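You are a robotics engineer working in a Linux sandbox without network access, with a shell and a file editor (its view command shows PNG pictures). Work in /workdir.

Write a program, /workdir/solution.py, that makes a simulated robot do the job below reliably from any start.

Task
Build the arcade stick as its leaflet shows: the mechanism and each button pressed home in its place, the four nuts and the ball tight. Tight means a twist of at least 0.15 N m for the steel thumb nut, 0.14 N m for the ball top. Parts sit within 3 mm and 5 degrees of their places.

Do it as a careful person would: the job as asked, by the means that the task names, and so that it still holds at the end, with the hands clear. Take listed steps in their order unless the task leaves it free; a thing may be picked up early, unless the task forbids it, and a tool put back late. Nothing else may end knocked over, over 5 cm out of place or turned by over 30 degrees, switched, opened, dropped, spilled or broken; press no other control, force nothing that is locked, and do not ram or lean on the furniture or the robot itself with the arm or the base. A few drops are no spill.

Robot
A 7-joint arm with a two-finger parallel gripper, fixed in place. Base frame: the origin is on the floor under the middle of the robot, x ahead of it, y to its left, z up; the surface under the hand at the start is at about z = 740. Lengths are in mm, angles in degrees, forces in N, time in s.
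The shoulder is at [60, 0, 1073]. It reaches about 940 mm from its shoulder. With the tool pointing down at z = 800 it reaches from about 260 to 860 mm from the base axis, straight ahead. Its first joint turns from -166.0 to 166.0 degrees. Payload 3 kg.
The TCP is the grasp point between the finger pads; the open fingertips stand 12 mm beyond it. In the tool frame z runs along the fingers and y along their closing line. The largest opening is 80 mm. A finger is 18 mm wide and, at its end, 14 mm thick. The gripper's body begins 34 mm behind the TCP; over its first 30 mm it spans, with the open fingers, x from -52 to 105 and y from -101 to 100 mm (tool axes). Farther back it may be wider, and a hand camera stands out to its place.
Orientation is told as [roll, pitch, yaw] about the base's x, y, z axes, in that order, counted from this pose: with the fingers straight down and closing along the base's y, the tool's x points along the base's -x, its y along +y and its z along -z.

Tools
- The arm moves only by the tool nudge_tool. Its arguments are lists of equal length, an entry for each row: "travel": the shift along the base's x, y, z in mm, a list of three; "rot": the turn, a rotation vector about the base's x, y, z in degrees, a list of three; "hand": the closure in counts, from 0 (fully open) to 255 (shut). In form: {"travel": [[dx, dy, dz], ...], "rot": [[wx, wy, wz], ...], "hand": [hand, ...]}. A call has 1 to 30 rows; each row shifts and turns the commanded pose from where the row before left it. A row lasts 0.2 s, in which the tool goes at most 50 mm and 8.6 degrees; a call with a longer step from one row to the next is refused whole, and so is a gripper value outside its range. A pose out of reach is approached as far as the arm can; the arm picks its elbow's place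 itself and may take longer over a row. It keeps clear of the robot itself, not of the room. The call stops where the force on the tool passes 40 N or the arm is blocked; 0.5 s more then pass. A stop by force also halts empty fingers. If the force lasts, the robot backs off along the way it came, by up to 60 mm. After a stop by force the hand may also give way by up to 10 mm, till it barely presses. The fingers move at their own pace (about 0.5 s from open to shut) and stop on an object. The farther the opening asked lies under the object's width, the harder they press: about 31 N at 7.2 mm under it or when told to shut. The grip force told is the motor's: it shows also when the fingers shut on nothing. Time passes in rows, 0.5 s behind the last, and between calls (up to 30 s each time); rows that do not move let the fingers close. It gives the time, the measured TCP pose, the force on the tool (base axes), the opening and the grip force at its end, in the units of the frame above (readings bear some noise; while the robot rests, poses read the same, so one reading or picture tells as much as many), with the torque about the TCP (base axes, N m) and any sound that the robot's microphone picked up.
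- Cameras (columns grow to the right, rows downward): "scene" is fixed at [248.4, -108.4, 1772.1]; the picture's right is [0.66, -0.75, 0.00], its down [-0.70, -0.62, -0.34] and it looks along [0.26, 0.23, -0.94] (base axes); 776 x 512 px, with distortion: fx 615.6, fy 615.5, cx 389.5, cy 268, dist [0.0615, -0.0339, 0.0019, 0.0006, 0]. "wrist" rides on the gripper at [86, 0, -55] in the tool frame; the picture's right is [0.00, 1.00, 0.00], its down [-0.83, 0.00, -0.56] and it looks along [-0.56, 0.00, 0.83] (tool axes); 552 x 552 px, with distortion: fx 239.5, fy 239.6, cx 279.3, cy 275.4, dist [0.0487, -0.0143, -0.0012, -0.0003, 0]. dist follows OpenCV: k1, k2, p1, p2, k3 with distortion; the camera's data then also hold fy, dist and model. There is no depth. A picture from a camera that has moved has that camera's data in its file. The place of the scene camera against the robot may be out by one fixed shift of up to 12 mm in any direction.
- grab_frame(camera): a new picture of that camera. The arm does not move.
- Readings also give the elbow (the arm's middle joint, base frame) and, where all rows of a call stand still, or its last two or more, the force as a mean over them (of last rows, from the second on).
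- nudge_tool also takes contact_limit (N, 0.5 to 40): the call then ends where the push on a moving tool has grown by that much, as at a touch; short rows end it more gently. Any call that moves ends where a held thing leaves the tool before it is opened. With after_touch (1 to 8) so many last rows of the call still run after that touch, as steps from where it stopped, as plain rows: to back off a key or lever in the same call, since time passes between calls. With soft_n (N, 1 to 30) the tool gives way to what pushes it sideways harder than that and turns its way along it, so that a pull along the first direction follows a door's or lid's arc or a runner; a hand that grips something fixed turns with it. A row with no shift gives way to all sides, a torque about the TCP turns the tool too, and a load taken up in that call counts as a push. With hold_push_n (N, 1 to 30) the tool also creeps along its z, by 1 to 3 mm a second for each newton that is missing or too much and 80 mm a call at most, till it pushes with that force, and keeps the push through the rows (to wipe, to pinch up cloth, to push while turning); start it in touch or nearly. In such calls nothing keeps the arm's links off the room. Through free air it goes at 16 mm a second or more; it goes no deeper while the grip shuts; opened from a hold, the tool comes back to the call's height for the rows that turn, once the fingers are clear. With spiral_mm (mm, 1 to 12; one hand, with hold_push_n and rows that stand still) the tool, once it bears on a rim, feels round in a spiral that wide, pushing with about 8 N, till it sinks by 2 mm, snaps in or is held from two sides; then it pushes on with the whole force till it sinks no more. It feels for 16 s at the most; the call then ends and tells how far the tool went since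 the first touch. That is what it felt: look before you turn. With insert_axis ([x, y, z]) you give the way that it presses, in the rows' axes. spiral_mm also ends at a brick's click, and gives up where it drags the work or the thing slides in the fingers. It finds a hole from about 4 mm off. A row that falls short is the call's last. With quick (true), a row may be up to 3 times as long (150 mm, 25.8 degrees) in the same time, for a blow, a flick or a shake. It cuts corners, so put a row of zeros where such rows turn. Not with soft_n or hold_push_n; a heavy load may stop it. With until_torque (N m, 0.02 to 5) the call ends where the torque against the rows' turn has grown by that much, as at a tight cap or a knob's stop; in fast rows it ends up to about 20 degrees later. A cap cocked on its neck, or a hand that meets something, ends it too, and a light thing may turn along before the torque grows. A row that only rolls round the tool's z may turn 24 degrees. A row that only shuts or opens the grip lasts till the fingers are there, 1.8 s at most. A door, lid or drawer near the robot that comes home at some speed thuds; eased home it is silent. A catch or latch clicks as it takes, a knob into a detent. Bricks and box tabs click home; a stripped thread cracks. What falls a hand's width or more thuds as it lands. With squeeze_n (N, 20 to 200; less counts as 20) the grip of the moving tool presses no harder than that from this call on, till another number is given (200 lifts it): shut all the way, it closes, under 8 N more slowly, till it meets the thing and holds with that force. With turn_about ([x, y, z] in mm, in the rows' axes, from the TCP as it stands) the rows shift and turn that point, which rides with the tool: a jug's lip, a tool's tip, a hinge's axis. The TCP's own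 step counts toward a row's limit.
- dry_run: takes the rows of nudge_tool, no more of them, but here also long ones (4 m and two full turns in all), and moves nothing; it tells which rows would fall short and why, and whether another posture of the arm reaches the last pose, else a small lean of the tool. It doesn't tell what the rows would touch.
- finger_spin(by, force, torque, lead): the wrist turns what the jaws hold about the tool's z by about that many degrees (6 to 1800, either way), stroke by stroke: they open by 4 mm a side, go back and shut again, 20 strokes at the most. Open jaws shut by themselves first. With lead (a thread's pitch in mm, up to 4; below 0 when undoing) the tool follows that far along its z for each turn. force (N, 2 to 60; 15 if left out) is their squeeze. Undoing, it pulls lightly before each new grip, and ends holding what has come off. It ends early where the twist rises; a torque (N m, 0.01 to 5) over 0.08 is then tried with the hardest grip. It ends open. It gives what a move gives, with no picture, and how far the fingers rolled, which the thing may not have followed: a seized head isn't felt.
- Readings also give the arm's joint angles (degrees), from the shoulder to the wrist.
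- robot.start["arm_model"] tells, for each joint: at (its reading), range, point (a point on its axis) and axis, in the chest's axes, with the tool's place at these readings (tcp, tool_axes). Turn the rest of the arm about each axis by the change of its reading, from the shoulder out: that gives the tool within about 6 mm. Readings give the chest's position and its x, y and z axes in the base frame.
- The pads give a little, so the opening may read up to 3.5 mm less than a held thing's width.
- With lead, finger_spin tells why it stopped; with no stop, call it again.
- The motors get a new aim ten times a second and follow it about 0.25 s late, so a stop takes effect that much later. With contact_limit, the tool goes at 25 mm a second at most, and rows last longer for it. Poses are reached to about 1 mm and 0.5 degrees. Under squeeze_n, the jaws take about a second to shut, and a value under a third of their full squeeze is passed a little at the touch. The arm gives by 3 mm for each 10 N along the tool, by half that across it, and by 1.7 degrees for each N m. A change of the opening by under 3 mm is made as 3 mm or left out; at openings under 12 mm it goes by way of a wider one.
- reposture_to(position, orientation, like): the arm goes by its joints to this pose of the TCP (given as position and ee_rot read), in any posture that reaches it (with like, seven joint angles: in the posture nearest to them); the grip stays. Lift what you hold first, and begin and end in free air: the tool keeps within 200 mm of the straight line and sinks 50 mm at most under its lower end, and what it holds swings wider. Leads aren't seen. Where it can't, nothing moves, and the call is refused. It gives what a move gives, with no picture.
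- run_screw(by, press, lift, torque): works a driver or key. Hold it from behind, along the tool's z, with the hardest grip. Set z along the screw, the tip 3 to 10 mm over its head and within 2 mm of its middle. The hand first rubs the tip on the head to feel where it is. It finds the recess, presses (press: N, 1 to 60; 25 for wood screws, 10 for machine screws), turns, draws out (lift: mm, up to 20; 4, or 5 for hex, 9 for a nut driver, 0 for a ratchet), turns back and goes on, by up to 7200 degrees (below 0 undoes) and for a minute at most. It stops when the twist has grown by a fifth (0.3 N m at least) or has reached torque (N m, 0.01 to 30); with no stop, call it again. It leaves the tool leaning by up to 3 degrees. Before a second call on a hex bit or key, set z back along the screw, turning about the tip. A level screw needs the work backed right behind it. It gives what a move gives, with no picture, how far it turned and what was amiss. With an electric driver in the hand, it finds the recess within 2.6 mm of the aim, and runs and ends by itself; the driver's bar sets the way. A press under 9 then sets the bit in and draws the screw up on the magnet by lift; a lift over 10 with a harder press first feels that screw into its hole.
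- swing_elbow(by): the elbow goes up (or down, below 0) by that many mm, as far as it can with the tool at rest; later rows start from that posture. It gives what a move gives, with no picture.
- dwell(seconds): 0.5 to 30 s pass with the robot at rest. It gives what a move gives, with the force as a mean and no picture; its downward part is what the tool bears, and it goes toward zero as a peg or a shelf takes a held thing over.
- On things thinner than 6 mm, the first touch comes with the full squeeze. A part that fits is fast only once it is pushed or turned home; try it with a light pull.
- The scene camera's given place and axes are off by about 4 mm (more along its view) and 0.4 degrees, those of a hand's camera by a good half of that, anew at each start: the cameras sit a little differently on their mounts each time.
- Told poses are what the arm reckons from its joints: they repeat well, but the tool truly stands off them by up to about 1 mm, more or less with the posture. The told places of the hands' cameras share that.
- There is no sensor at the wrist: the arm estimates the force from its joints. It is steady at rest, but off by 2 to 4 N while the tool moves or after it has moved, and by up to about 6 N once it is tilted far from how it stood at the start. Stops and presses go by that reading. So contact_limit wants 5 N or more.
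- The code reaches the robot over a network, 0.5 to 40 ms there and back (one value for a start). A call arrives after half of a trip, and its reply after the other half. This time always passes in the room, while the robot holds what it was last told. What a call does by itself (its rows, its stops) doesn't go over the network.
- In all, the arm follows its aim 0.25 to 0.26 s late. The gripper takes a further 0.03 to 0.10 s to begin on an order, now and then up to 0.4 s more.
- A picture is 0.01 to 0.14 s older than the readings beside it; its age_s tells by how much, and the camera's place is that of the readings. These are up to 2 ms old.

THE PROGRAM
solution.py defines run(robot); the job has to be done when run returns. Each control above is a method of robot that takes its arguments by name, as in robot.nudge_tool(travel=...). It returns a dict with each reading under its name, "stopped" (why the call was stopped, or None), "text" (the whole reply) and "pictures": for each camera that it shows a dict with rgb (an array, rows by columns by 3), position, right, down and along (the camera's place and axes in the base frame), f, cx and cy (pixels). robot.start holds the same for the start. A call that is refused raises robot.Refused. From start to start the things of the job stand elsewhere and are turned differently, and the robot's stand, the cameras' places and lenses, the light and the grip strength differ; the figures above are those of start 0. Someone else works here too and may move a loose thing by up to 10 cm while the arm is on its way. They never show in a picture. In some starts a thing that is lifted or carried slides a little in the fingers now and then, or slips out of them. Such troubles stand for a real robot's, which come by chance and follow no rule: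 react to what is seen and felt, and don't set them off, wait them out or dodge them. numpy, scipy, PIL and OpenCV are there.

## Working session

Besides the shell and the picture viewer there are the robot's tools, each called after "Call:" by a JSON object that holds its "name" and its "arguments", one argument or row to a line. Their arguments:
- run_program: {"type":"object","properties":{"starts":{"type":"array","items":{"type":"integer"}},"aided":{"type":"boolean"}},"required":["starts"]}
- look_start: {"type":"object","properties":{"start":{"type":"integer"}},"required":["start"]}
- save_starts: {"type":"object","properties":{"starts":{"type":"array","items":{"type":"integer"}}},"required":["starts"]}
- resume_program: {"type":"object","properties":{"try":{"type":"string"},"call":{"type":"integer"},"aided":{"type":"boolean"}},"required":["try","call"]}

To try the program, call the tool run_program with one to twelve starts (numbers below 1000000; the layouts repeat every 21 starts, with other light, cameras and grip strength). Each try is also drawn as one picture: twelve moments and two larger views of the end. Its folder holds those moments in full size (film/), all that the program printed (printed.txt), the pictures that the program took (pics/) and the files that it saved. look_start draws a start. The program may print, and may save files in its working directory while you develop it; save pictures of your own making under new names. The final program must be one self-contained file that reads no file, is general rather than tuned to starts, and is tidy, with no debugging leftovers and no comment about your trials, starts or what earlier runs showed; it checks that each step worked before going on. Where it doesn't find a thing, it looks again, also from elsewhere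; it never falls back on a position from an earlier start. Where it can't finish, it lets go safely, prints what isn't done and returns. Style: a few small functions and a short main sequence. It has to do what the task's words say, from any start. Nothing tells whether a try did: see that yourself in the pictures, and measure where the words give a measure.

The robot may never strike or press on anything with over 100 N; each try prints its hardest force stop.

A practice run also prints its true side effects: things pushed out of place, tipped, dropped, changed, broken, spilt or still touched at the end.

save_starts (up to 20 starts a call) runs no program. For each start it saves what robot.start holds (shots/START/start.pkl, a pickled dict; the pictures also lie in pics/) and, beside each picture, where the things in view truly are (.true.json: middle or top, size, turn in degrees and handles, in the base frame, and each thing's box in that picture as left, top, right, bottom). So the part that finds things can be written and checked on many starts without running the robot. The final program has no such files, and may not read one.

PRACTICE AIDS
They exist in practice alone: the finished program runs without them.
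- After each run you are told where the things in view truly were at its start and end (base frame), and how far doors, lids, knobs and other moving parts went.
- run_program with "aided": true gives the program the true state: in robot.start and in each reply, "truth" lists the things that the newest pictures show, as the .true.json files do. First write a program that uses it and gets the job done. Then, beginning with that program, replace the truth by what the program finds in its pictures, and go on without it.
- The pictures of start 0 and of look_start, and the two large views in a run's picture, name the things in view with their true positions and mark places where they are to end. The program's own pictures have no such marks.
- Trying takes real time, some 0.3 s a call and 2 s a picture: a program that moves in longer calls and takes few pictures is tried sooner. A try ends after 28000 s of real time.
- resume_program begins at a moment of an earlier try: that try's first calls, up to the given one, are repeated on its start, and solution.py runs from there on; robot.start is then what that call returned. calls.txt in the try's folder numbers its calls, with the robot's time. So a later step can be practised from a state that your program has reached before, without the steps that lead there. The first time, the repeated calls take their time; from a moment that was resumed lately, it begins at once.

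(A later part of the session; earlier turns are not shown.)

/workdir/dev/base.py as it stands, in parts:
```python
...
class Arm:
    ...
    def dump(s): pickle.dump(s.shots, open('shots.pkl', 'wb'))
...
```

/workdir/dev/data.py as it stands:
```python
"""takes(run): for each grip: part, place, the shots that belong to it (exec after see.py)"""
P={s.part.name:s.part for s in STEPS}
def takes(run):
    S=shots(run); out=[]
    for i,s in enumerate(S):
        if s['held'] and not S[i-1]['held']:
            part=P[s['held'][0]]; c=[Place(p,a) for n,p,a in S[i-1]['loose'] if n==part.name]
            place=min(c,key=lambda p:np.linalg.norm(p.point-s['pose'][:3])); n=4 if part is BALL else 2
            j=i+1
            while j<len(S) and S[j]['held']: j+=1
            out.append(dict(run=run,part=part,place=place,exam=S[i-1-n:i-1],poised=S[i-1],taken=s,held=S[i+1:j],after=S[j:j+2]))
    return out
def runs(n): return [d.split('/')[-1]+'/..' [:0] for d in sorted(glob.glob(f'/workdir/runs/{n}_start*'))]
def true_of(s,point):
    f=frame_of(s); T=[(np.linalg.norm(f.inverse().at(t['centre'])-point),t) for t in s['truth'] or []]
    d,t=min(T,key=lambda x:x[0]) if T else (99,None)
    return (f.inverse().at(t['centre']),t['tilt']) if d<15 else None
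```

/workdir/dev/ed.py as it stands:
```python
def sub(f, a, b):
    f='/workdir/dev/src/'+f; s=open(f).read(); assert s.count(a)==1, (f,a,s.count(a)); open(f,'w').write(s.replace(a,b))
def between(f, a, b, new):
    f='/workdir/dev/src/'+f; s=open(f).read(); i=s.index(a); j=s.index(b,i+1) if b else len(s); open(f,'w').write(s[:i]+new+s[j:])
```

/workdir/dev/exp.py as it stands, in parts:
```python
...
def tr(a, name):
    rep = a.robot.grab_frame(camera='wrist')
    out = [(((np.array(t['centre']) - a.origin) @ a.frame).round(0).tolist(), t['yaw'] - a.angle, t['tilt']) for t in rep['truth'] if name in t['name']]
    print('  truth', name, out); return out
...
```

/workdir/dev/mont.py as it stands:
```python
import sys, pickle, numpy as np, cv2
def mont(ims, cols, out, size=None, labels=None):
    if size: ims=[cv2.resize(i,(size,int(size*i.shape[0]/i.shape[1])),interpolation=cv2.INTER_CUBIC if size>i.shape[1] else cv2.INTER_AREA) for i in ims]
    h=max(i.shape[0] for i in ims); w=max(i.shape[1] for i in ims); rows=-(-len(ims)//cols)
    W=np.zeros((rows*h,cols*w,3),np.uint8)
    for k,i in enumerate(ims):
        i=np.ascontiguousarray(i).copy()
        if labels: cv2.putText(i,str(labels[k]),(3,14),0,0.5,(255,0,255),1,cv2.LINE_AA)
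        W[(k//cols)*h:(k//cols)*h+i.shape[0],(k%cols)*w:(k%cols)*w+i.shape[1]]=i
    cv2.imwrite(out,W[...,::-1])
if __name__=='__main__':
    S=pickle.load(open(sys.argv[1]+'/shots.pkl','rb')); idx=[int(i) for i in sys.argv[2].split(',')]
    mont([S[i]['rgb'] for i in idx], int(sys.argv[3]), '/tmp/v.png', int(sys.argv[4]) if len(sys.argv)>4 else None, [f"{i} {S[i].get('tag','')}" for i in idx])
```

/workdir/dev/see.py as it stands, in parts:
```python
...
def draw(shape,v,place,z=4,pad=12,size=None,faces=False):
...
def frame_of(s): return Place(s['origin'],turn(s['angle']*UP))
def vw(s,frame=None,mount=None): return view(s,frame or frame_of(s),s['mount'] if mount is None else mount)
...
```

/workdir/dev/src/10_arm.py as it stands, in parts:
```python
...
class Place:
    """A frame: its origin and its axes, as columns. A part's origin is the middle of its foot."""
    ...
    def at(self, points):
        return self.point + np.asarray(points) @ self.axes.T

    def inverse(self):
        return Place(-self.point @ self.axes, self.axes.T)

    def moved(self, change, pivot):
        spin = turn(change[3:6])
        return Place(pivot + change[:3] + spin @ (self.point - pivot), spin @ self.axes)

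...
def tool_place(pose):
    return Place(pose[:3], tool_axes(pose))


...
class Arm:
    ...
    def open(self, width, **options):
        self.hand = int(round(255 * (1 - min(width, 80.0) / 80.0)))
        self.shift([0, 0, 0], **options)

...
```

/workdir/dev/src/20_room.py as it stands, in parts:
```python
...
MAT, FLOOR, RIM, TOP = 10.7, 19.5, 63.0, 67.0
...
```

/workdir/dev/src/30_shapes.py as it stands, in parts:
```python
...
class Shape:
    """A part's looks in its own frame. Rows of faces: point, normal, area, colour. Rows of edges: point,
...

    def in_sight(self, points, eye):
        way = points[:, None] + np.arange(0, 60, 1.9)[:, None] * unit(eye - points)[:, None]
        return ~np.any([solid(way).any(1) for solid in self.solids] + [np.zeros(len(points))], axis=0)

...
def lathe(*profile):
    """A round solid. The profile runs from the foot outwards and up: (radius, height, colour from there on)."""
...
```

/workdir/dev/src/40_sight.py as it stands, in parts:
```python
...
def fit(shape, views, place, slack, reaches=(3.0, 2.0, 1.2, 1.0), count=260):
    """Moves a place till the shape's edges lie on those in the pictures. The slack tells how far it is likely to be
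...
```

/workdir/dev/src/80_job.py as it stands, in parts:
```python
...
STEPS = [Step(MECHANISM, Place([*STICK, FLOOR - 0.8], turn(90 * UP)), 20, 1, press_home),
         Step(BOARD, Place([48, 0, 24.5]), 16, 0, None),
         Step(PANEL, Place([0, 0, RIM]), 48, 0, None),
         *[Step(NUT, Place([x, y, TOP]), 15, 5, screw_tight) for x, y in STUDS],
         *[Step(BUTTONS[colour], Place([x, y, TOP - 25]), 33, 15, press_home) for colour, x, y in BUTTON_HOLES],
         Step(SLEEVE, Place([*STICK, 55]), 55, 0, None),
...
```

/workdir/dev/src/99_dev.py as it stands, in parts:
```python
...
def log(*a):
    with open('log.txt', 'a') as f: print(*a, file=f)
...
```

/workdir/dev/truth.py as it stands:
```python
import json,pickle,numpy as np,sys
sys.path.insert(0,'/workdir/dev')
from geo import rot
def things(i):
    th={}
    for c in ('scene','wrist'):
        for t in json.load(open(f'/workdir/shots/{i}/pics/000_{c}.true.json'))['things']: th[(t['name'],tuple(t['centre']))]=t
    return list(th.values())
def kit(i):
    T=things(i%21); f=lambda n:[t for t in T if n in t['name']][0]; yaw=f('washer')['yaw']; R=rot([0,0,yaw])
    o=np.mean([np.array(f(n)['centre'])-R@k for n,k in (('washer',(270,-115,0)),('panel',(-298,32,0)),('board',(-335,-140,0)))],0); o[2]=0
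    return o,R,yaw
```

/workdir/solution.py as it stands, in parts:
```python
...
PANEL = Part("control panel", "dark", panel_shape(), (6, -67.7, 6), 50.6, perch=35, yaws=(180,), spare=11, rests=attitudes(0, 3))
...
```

```bash
cd /workdir; cat > /tmp/c.py <<'E'
exec(open('dev/see.py').read()); exec(open('dev/data.py').read())
rng=np.random.default_rng(0); R=[]
def hv(s):
    return vw(s, frame_of(s)@tool_place(s['pose']))
for r in runs('025'):
    for t in takes(r):
        if not t['held'] or (r.endswith('20') and t['place'].tilt>170): continue
        part=t['part']; pl=Place(*t['taken']['held'][1:]); v=[hv(t['held'][0])]
        stay=lambda p: fit(part.shape,v,p,(.4,.4,.4,.3,.3,.3),(1.0,))
        free=lambda p: fit(part.shape,v,p,(2,.5,2,.5,1.5,1),(4.0,3.0,2.0,1.2,1.0))
        a,ma,_=stay(pl); f,mf,_=free(pl); row=[ma,mf,np.linalg.norm((f.point-pl.point)[:2]),(f.point-pl.point)[2]]
        for d in ([0,0,3,0,0,0],[2.5,0,0,0,0,0],[0,0,-2,0,6,0],[-2,0,-3,0,-4,0]):
            q=pl.moved(np.array(d,float),np.zeros(3)); f,m,_=free(q)
            row+=[m-stay(q)[1],np.linalg.norm((f.point-pl.point)[:2])]
        R.append((part.name.split()[-1]+('' if t['place'].tilt<20 else ' L'),row))
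pickle.dump(R,open('/tmp/R.pkl','wb'))
for k in sorted({n for n,_ in R}):
    A=np.array([r for n,r in R if n==k]); g=A[:,1]-A[:,0]
    print(k,len(A),'stay',np.percentile(A[:,0],[0,50]),'gain',np.percentile(g,[50,90,100]),'xy',np.percentile(A[:,2],[50,100]),'z',np.percentile(A[:,3],[0,50,100]))
    print('      slid gain min/med',[np.percentile(A[:,i],[10,50]).round(2).tolist() for i in (4,6,8,10)],'err',[np.percentile(A[:,i],[50,90]).round(1).tolist() for i in (5,7,9,11)])
E
python3 /tmp/c.py
```

```text
board 6 stay [0.68 0.72] gain [0.   0.05 0.06] xy [0.88 1.25] z [-1.49 -0.96 -0.64]
      slid gain min/med [[0.29, 0.35], [0.2, 0.25], [0.04, 0.07], [0.08, 0.2]] err [[1.0, 1.1], [1.0, 1.0], [0.9, 1.9], [0.8, 2.2]]
button 29 stay [0.49 0.78] gain [0.03 0.08 0.29] xy [1.09 2.74] z [-0.64  0.31  3.27]
      slid gain min/med [[0.2, 0.26], [0.16, 0.21], [0.04, 0.1], [0.03, 0.09]] err [[1.2, 1.6], [1.0, 1.4], [2.7, 3.5], [1.5, 2.6]]
button L 7 stay [0.43 0.63] gain [0.12 0.24 0.25] xy [1.74 7.89] z [-5.93 -0.23  0.8 ]
      slid gain min/med [[0.06, 0.25], [0.12, 0.25], [-0.06, 0.13], [-0.0, 0.24]] err [[2.3, 7.8], [1.6, 8.4], [1.7, 5.8], [3.7, 6.7]]
mechanism 6 stay [0.69 0.71] gain [0.03 0.05 0.06] xy [0.4  0.67] z [-0.94 -0.75 -0.48]
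      slid gain min/med [[0.06, 0.07], [0.09, 0.11], [0.0, 0.08], [0.02, 0.06]] err [[1.8, 2.4], [0.6, 0.8], [4.2, 7.9], [3.2, 6.6]]
mechanism L 9 stay [0.56 0.65] gain [0.04 0.19 0.21] xy [0.92 2.98] z [-2.11 -0.67  1.31]
      slid gain min/med [[0.11, 0.21], [0.06, 0.22], [0.08, 0.14], [-0.11, 0.18]] err [[1.1, 2.2], [1.1, 3.1], [1.2, 2.8], [1.1, 5.0]]
nut 27 stay [0.42 0.87] gain [0.03 0.27 0.39] xy [0.58 1.64] z [-2.19 -1.02 -0.03]
      slid gain min/med [[-0.03, 0.11], [-0.01, 0.47], [-0.0, 0.09], [-0.01, 0.34]] err [[2.6, 3.3], [1.3, 2.1], [3.2, 4.1], [2.2, 4.2]]
panel 6 stay [0.55 0.71] gain [0.09 0.21 0.23] xy [0.71 0.84] z [-1.19 -0.39  0.47]
      slid gain min/med [[0.28, 0.3], [0.22, 0.27], [0.04, 0.06], [0.31, 0.36]] err [[0.7, 0.8], [0.7, 0.8], [1.3, 1.9], [0.7, 0.8]]
sleeve 3 stay [0.78 0.88] gain [0.03 0.17 0.2 ] xy [1.35 2.79] z [-0.3   0.04  0.66]
      slid gain min/med [[0.22, 0.25], [0.26, 0.3], [0.21, 0.22], [0.22, 0.31]] err [[1.6, 2.7], [1.2, 2.2], [1.9, 3.2], [1.0, 1.8]]
top 1 stay [0.7 0.7] gain [0.23 0.23 0.23] xy [0.58 0.58] z [-1.21 -1.21 -1.21]
      slid gain min/med [[0.4, 0.4], [0.38, 0.38], [-0.02, -0.02], [0.44, 0.44]] err [[0.6, 0.6], [0.6, 0.6], [1.8, 1.8], [1.3, 1.3]]
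top L 1 stay [0.96 0.96] gain [-0. -0. -0.] xy [0.62 0.62] z [-0.91 -0.91 -0.91]
      slid gain min/med [[0.48, 0.48], [0.35, 0.35], [0.22, 0.22], [0.51, 0.51]] err [[0.5, 0.5], [0.6, 0.6], [1.5, 1.5], [0.2, 0.2]]
washer 1 stay [0.73 0.73] gain [0.11 0.11 0.11] xy [1.63 1.63] z [0.19 0.19 0.19]
      slid gain min/med [[0.32, 0.32], [0.22, 0.22], [0.12, 0.12], [0.35, 0.35]] err [[2.1, 2.1], [0.9, 0.9], [1.6, 1.6], [1.7, 1.7]]
```

```bash
cd /workdir; cat > dev/slid.py <<'E'
import glob,re,sys,numpy as np
n=0
for f in sorted(glob.glob(f'/workdir/runs/{sys.argv[1]}_*/log.txt')):
    for l in open(f):
        m=re.match(r'step (\d+) (.*) call',l)
        if m: part=m.group(1)+' '+m.group(2)
        m=re.match(r'\s+(taken|held) .* true \[(.*)\] T(\d+)/(\d+)',l)
        if m:
            d=np.array(m.group(2).split(),float); T=np.array([m.group(3),m.group(4)],float)
            if m.group(1)=='taken': d0,T0=d,T[0]-T[1]
            else:
                n+=1
                if np.linalg.norm(d-d0)>1.9 or abs(T[0]-T[1])>2.5: print(f.split('/')[-2],part,'taken',d0,T0,l.strip()[:110])
print(n)
E
python3 dev/slid.py 025; python3 dev/slid.py 022; grep -B6 -A4 'push .*-4.0, -8.3' runs/025_*/log.txt | cut -c6-170;  grep -B7 -A8 'push .* 44.1 -19.9' runs/025_*/log.txt | cut -c6-170
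```

```text
025_start16 0 joystick mechanism taken [-0.9 -0.  -0.8] -1.0 held 0.69 [ 2.4 -0.7  1.3] [0.1 1.5 0.2] w 8.4 true [-1.  -0.5 -1.6] T3/0
025_start16 5 thumb nut taken [ 0.3  0.8 -0.6] 3.0 held 0.93 [-0.3  0.2 -0.3] [-0.2  0.6 -0.1] w 19.6 true [-0.5  0.7 -0.4] T3/0
025_start19 0 joystick mechanism taken [-0.9  0.8 -1.1] -1.0 held 0.68 [ 1.1 -0.1  0.8] [ 1.1  2.6 -1. ] w 8.4 true [-1.1 -0.4 -0.4] T3/0
025_start19 17 ball top taken [-1.  -0.4  0.9] -4.0 held 0.96 [ 1.6  0.2 -0.8] [ 0.  -0.6  0.4] w 32.5 true [-0.8  0.   0.5] T5/0
025_start20 0 joystick mechanism taken [-0.5  0.7 -1.1] -1.0 held 0.76 [-0.2  0.6 -0.5] [-0.1  0.   0.1] w 8.4 true [-2.  -1.5 -0.9] T94/95
025_start20 0 joystick mechanism taken [-0.3  0.8 -1.1] -1.0 held 0.77 [2.3 0.6 0.3] [-1.1  1.4 -0.6] w 8.4 true [-2.  -0.3 -2.2] T2/0
025_start20 3 thumb nut taken [-0.1  1.1 -0.9] 0.0 held 0.93 [-0.3  0.5  0.3] [-0.1  0.7 -0. ] w 18.9 true [-1.9  0.6 -0.2] T0/0
025_start20 7 green button taken [ 1.   2.1 -0.9] -1.0 held 0.73 [-0.4  0.2  0.4] [-0.  -0.4 -0.2] w 31.5 true [ 0.1 -1.8 -2.1] T1/0
025_start20 8 red button taken [2.1 0.2 8.3] -178.0 held 0.72 [-3.   0.7  1.5] [-0.4  0.3  1.9] w 31.7 true [ 3.1 -0.8  7. ] T85/96
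025_start20 8 red button taken [ 0.4  1.6 -0.2] 0.0 held 0.48 [ 0.7  0.4 -0.1] [0.  2.8 0. ] w 31.3 true [-1.6  0.5 -1.2] T4/0
025_start4 0 joystick mechanism taken [-0.2  0.  -1.1] -1.0 held 0.74 [ 1.2 -1.1  2. ] [ 1.4  2.  -0.9] w 8.4 true [ 0.7  0.3 -0.6] T4/0
025_start4 2 control panel taken [ 0.6 -1.  -0.5] 0.0 held 0.81 [0.5 0.3 1.7] [-2.4  0.3 -0.3] w 49.8 true [ 1.3 -0.1  1.2] T2/0
025_start4 11 yellow button taken [-0.2  0.2 -2. ] -3.0 held 0.56 [ 3.2  0.4 -1.3] [0.  0.7 0.3] w 31.7 true [ 0.3  0.6 -1.4] T3/0
88
022_start20 0 joystick mechanism taken [ 0.   0.4 -1.7] -1.0 held 0.78 [-0.1  0.9 -2. ] [ 0.2 -2.3 -1.2] w 8.4 true [-2.2 -0.6 -2.2] T1/0
8
025_start20/log.txt-  take green button [ 140.6 -150.2   10.7] T0.0 az141 yaw-0.2 [ 140.6 -150.2   44.7   -0.     0.   135. ]
025_start20/log.txt-   poised 0.74 [-0.5 -0.5  0. ]
025_start20/log.txt-   taken 0.79 [-2.6  0.8  0.7] [-0.1  2.8 -0.1] w 31.7 true [-1.   1.4 -0.3] T1/0
025_start20/log.txt-   held 0.78 [ 0.8  0.1 -1. ] [-0.   4.3  0.1] w 31.7 true [-1.6  0.8 -0.4] T1/0
025_start20/log.txt-   SLID
025_start20/log.txt-   lowered 17.8 [-0.2  0.5] [1.1, 1.6, 2.5] True
025_start20/log.txt:   push [  8.5 -32.6  83.9] [0.3, 1.1, 0.2] the tool went since the first touch: [-0.5, -4.0, -8.3] | stopped in row 8: it sank and bears again, 
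025_start20/log.txt-   lowered 12.5 [ 1.9 -2.6] [0.9, 0.7, 0.1] False
025_start20/log.txt-   ~ nudge_tool ['heard: snap']
025_start20/log.txt-   push [  5.  -29.   88.5] [-4.2, -6.5, 23.6] heard: snap
025_start20/log.txt-  at seat 0.78 [-0.6 -1.6 -0.7] 0.2 -0.1
025_start20/log.txt-  examine red button 0.83 2 [-161.3 -161.7   11.4] T0.6 az-14 yaw0.1 [-0.3 -1.6 -0.4]
025_start20/log.txt-  take red button [-161.  -161.8   10.7] T0.0 az-13 yaw0.2 [-161.  -161.8   44.7   -0.    -0.  -165. ]
025_start20/log.txt-   poised 0.7 [-0.  -0.6  0. ]
025_start20/log.txt-   taken 0.77 [-2.2  0.4  1.2] [-0.1 -3.4  0. ] w 31.1 true [-2.1  0.3 -0.3] T0/0
025_start20/log.txt-   held 0.8 [ 1.2  0.5 -0.6] [-0.3 -0.7 -0.2] w 31.1 true [-1.   0.6  0.1] T0/0
025_start20/log.txt-   SLID
025_start20/log.txt-   lowered 17.5 [-0.7  0.8] [-0.1, 0.6, 3.3] True
025_start20/log.txt:   push [ 44.1 -19.9  99.7] [-1.5, -0.5, 21.3] 
025_start20/log.txt-   push [ 44.  -19.4  99.3] [-2.3, -4.2, 30.7] 
025_start20/log.txt-  at seat 0.65 [ 0.6 -3.   9.6] 5.6 0.1
025_start20/log.txt-  NOT HOME False
025_start20/log.txt-   ~ nudge_tool ['heard: snap']
025_start20/log.txt-   push [ 43.7 -21.8  88.4] [-3.9, -8.6, 22.1] heard: snap
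025_start20/log.txt-  at seat 0.75 [-0.6 -1.9 -0.6] 0.9 -0.0
025_start20/log.txt-step 9 yellow button call 645 t 1557.4 wall 20:09:48 cpu 66
025_start20/log.txt-  examine yellow button 0.88 2 [331.  113.1  11.7] T0.2 az-140 yaw-0.1 [0.4 0.1 1.4]
```

```bash
cd /workdir; python3 - <<'E'
exec(open('/workdir/dev/ed.py').read())
sub('30_shapes.py','''    def in_sight(self''','''    def above(self, height):
        return Shape([self.faces[self.faces[:, 2] >= height]], [self.edges[self.edges[:, 2] >= height]], self.solids)

    def in_sight(self''')
E
cat > /tmp/c.py <<'E'
exec(open('dev/see.py').read()); exec(open('dev/data.py').read())
np.set_printoptions(precision=1)
for r in ('025_start4','025_start20','025_start19'):
    print(r); last={}
    for t in takes(r): last[t['taken']['tag']]=t
    for k,t in last.items():
        st=STEPS[int(k)]
        if int(k)<2 or len(t['after'])<2 or int(k) in (8,10,11,12): continue
        V=[vw(s) for s in t['after']]; p,m,_=fit(PANEL.shape,V,STEPS[2].seat,(2,2,0,0,0,.5),count=600)
        sh=st.part.shape.above(TOP-st.seat.point[2] if int(k)>2 else -9); q,mq,_=fit(sh,V,st.seat,(2,2,3,3,3,3)); tr=true_of(t['after'][0],st.seat.at([0,0,st.part.height/2]))
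        print(' ',k,'panel',round(m,2),(p@STEPS[2].seat.inverse()).at(st.seat.point)[:2]-st.seat.point[:2],round(p.yaw,2),'| part',round(mq,2),q.point-st.seat.point,round(q.tilt,1),'| true',tr and tr[0]-st.seat.at([0,0,st.part.height/2]))
E
python3 /tmp/c.py
```

```text
025_start4
  2 panel 0.82 [-0.5  0.3] -0.19 | part 0.83 [-0.5  0.3  0.4] 0.1 | true [-0.4  0.3  0. ]
  3 panel 0.78 [-0.4  0.1] -0.04 | part 0.97 [ 0.4 -1.   0.6] 0.6 | true [ 1.2 -1.  -0.5]
  4 panel 0.77 [-0.8 -1.2] -0.45 | part 0.98 [-0.1 -1.5  0.3] 1.0 | true [ 0.4 -1.4 -0.5]
  5 panel 0.72 [ 0.4 -1. ] -0.24 | part 0.98 [ 1.  -1.3  0.5] 0.4 | true [ 0.9 -1.3 -0.5]
  6 panel 0.82 [ 0.5 -1.1] -0.03 | part 0.97 [ 0.2 -2.   0.2] 0.9 | true [ 0.3 -2.3 -0.5]
  7 panel 0.76 [ 0.3 -1. ] 0.01 | part 0.9 [ 0.4 -1.4  0.8] 0.7 | true [ 0.7 -0.8  0. ]
  9 panel 0.72 [-0.1 -0.7] -0.08 | part 0.89 [ 0.5 -0.7  0.8] 1.2 | true [ 0.4 -1.2  0. ]
  13 panel 0.58 [-0.3 -1.1] -0.07 | part 0.92 [-0.  -1.4  0.8] 1.0 | true None
  14 panel 0.56 [-0.6 -0.8] 0.03 | part 0.92 [ 0.1 -0.9  0.8] 0.5 | true None
  15 panel 0.68 [ 0.1 -0.9] -0.05 | part 0.68 [ 1.  -2.6  1.1] 1.6 | true [ 1.1 -2.2  0. ]
025_start20
  2 panel 0.83 [-0.7 -0.7] 0.04 | part 0.82 [-0.7 -0.7  0.2] 0.1 | true [-1.6 -1.   0. ]
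  3 panel 0.81 [ 0.2 -1.6] 0.35 | part 0.96 [ 0.1 -0.8  0.2] 0.8 | true [-1.4 -1.  -0.5]
  4 panel 0.81 [-1.2 -2.2] -0.09 | part 0.98 [-0.3 -1.5  0.3] 0.5 | true [-0.8 -1.3 -0.5]
  5 panel 0.77 [-0.7 -2.1] -0.05 | part 0.96 [ 0.2 -1.2  1. ] 0.6 | true [-1.  -0.4 -0.5]
  6 panel 0.81 [-0.3 -1.2] -0.18 | part 0.98 [-0.  -0.4  0.7] 0.5 | true [-1.  -0.8 -0.5]
  7 panel 0.76 [-0.5 -1.5] -0.06 | part 0.91 [-0.7 -1.7  0.7] 0.4 | true [-1.9 -0.7  0. ]
  9 panel 0.7 [-0.7 -1.4] -0.18 | part 0.91 [-0.3 -1.7  0.8] 0.3 | true [-2.2 -1.1  0. ]
  13 panel 0.58 [-0.4 -1.2] -0.04 | part 0.9 [-0.4 -1.5  0.6] 0.9 | true None
  14 panel 0.57 [-1.2 -1. ] 0.07 | part 0.92 [-0.7 -1.1  0.3] 0.4 | true None
  15 panel 0.64 [-0.4 -0.7] -0.05 | part 0.67 [-0.1  0.  -2.6] 0.1 | true [-0.9  0.   0. ]
025_start19
  2 panel 0.86 [-0.7 -0.7] 0.11 | part 0.87 [-0.7 -0.6  0.7] 0.1 | true [-1.  -0.3  0. ]
  3 panel 0.78 [-0.7 -0.7] 0.4 | part 0.95 [-0.7 -0.8 -0.9] 0.7 | true [-0.4 -0.6 -0.5]
  4 panel 0.8 [-0.8 -1.4] 0.32 | part 0.99 [ 0.  -1.2  0.5] 0.8 | true [-0.4 -1.1 -0.5]
  5 panel 0.72 [-0.1 -1.6] 0.29 | part 0.99 [ 1.1 -1.3  0.4] 0.3 | true [ 0.5 -1.1 -0.5]
  6 panel 0.78 [ 1.  -0.8] 0.05 | part 0.98 [ 1.1 -0.7  0.8] 0.4 | true [ 0.5 -0.6 -0.5]
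  7 panel 0.78 [ 0.1 -1.1] 0.14 | part 0.91 [ 0.4 -1.6  0.7] 1.1 | true [-0.2 -0.4  0. ]
  9 panel 0.73 [-0.2 -1.3] 0.12 | part 0.9 [ 0.2 -1.5  0.3] 0.6 | true [-0.2 -0.8  0. ]
  13 panel 0.57 [ 0.2 -0.8] 0.28 | part 0.91 [ 0.3 -1.3 -0.1] 0.7 | true None
  14 panel 0.56 [-0.5 -1. ] 0.25 | part 0.9 [ 0.3 -1.2  0.5] 0.5 | true None
  15 panel 0.67 [-0.2 -0.8] -0.1 | part 0.69 [-1.1 -0.7 -0.9] 1.0 | true [1.  0.1 0. ]
  16 panel 0.59 [-0.2 -1.1] 0.1 | part 0.8 [ 0.1 -1.   0.6] 0.3 | true [-0.   0.1  0. ]
  17 panel 0.61 [-0.1 -1. ] 0.12 | part 0.97 [ 0.2 -0.9  2.7] 0.1 | true [-0.   0.1  1.1]
```

```bash
cd /workdir; cat > /tmp/c.py <<'E'
exec(open('dev/see.py').read()); exec(open('dev/data.py').read())
np.set_printoptions(precision=1)
TH=lathe((0,0,None),(3,0,'steel'),(3,6.5,'steel'),(0,6.5,None)); ims=[]
for r in ('025_start4','025_start20','025_start19'):
    last={}
    for t in takes(r): last[t['taken']['tag']]=t
    for k,seat in (('15',STEPS[17].seat),('3',STEPS[6].seat),('4',STEPS[5].seat)):
        V=[vw(s) for s in last[k]['after']]; q,m,_=fit(TH,V,seat,(2,2,.5)); print(r,k,round(m,2),q.point-seat.point)
        ims+=[draw(TH,v,q,size=200,pad=14) for v in V]
ims=[cv2.resize(i,(200,200)) for i in ims]
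cv2.imwrite('/tmp/v.png',np.vstack([np.hstack(ims[k:k+6]) for k in (0,6,12)])[...,::-1])
E
python3 /tmp/c.py
```

```text
025_start4 15 0.89 [-0.1 -1.3 -0.2]
025_start4 3 0.94 [-0.1 -1.2  0.1]
025_start4 4 0.0 [0. 0. 0.]
025_start20 15 0.87 [-0.1  0.2 -0.2]
025_start20 3 0.91 [-0.7 -1.7 -0.2]
025_start20 4 0.0 [0. 0. 0.]
025_start19 15 0.82 [ 1.8  0.2 -0.2]
025_start19 3 0.93 [-0.8 -0.9 -0.2]
025_start19 4 0.0 [0. 0. 0.]
```

View /tmp/v.png

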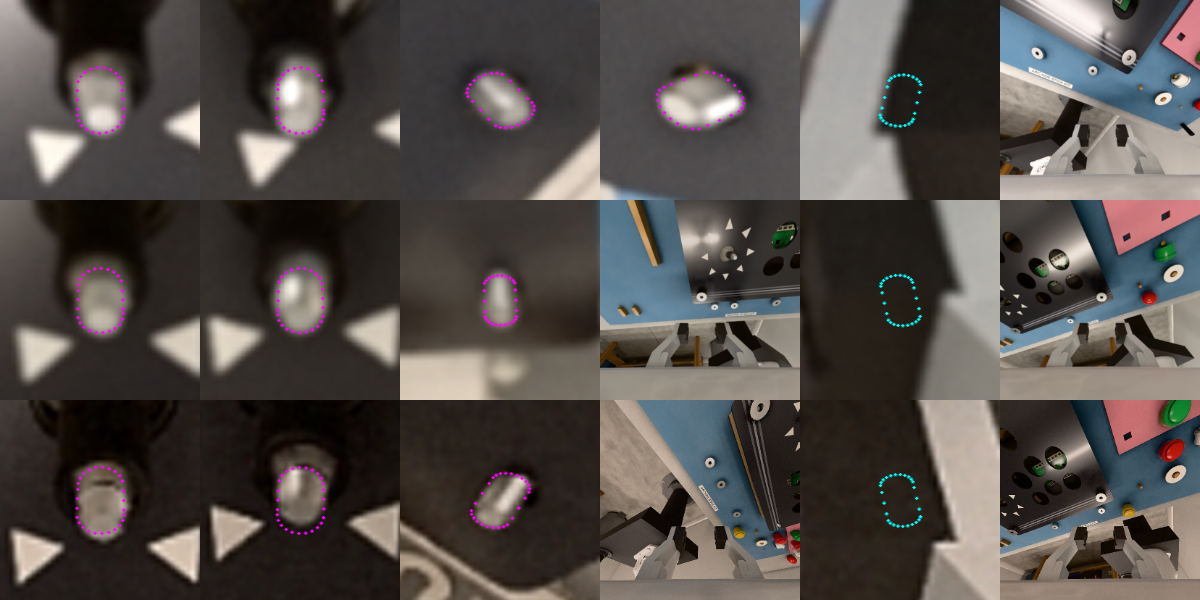

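```bash
cd /workdir; wc -l dev/src/*.py; cat dev/build.sh; cat dev/t.py
```

```text
  237 dev/src/10_arm.py
   64 dev/src/20_room.py
  113 dev/src/30_shapes.py
  114 dev/src/35_parts.py
  140 dev/src/40_sight.py
  157 dev/src/50_bench.py
  148 dev/src/60_finding.py
  212 dev/src/70_handling.py
  136 dev/src/80_job.py
   17 dev/src/99_dev.py
 1338 total
#!/bin/bash
# usage: build.sh [test file]  (a test file overrides run)
cd /workdir; cat dev/src/*.py > solution.py; for f in "$@"; do cat $f >> solution.py; done; python3 -m py_compile solution.py
def run(robot):
    import time, traceback
    robot = Recorder(robot); bench = robot.bench = Bench(robot); t0 = time.time(); k = -1
    try:
        robot.tag = 'kit'; glimpse_kit(bench); measure_kit(bench)
        log('kit', bench.arm.origin, round(bench.arm.angle, 2), np.round(bench.mount, 2).tolist())
        robot.tag = 'survey'; take_stock(bench)
        for k, step in enumerate(STEPS[:LAST]):
            log('step', k, step.part.name, 'call', robot.n, 't', bench.arm.reply['t'], 'wall', time.strftime('%H:%M:%S'), 'cpu', round(time.process_time())); robot.tag = f'{k}'
            build_in(bench, step)
        bench.arm.shift(60 * UP)
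    except Exception as e:
        log('FAILED', traceback.format_exc(), bench.arm.pose, extra(bench.arm)); print('FAILED', k, e)
LAST = 18
```

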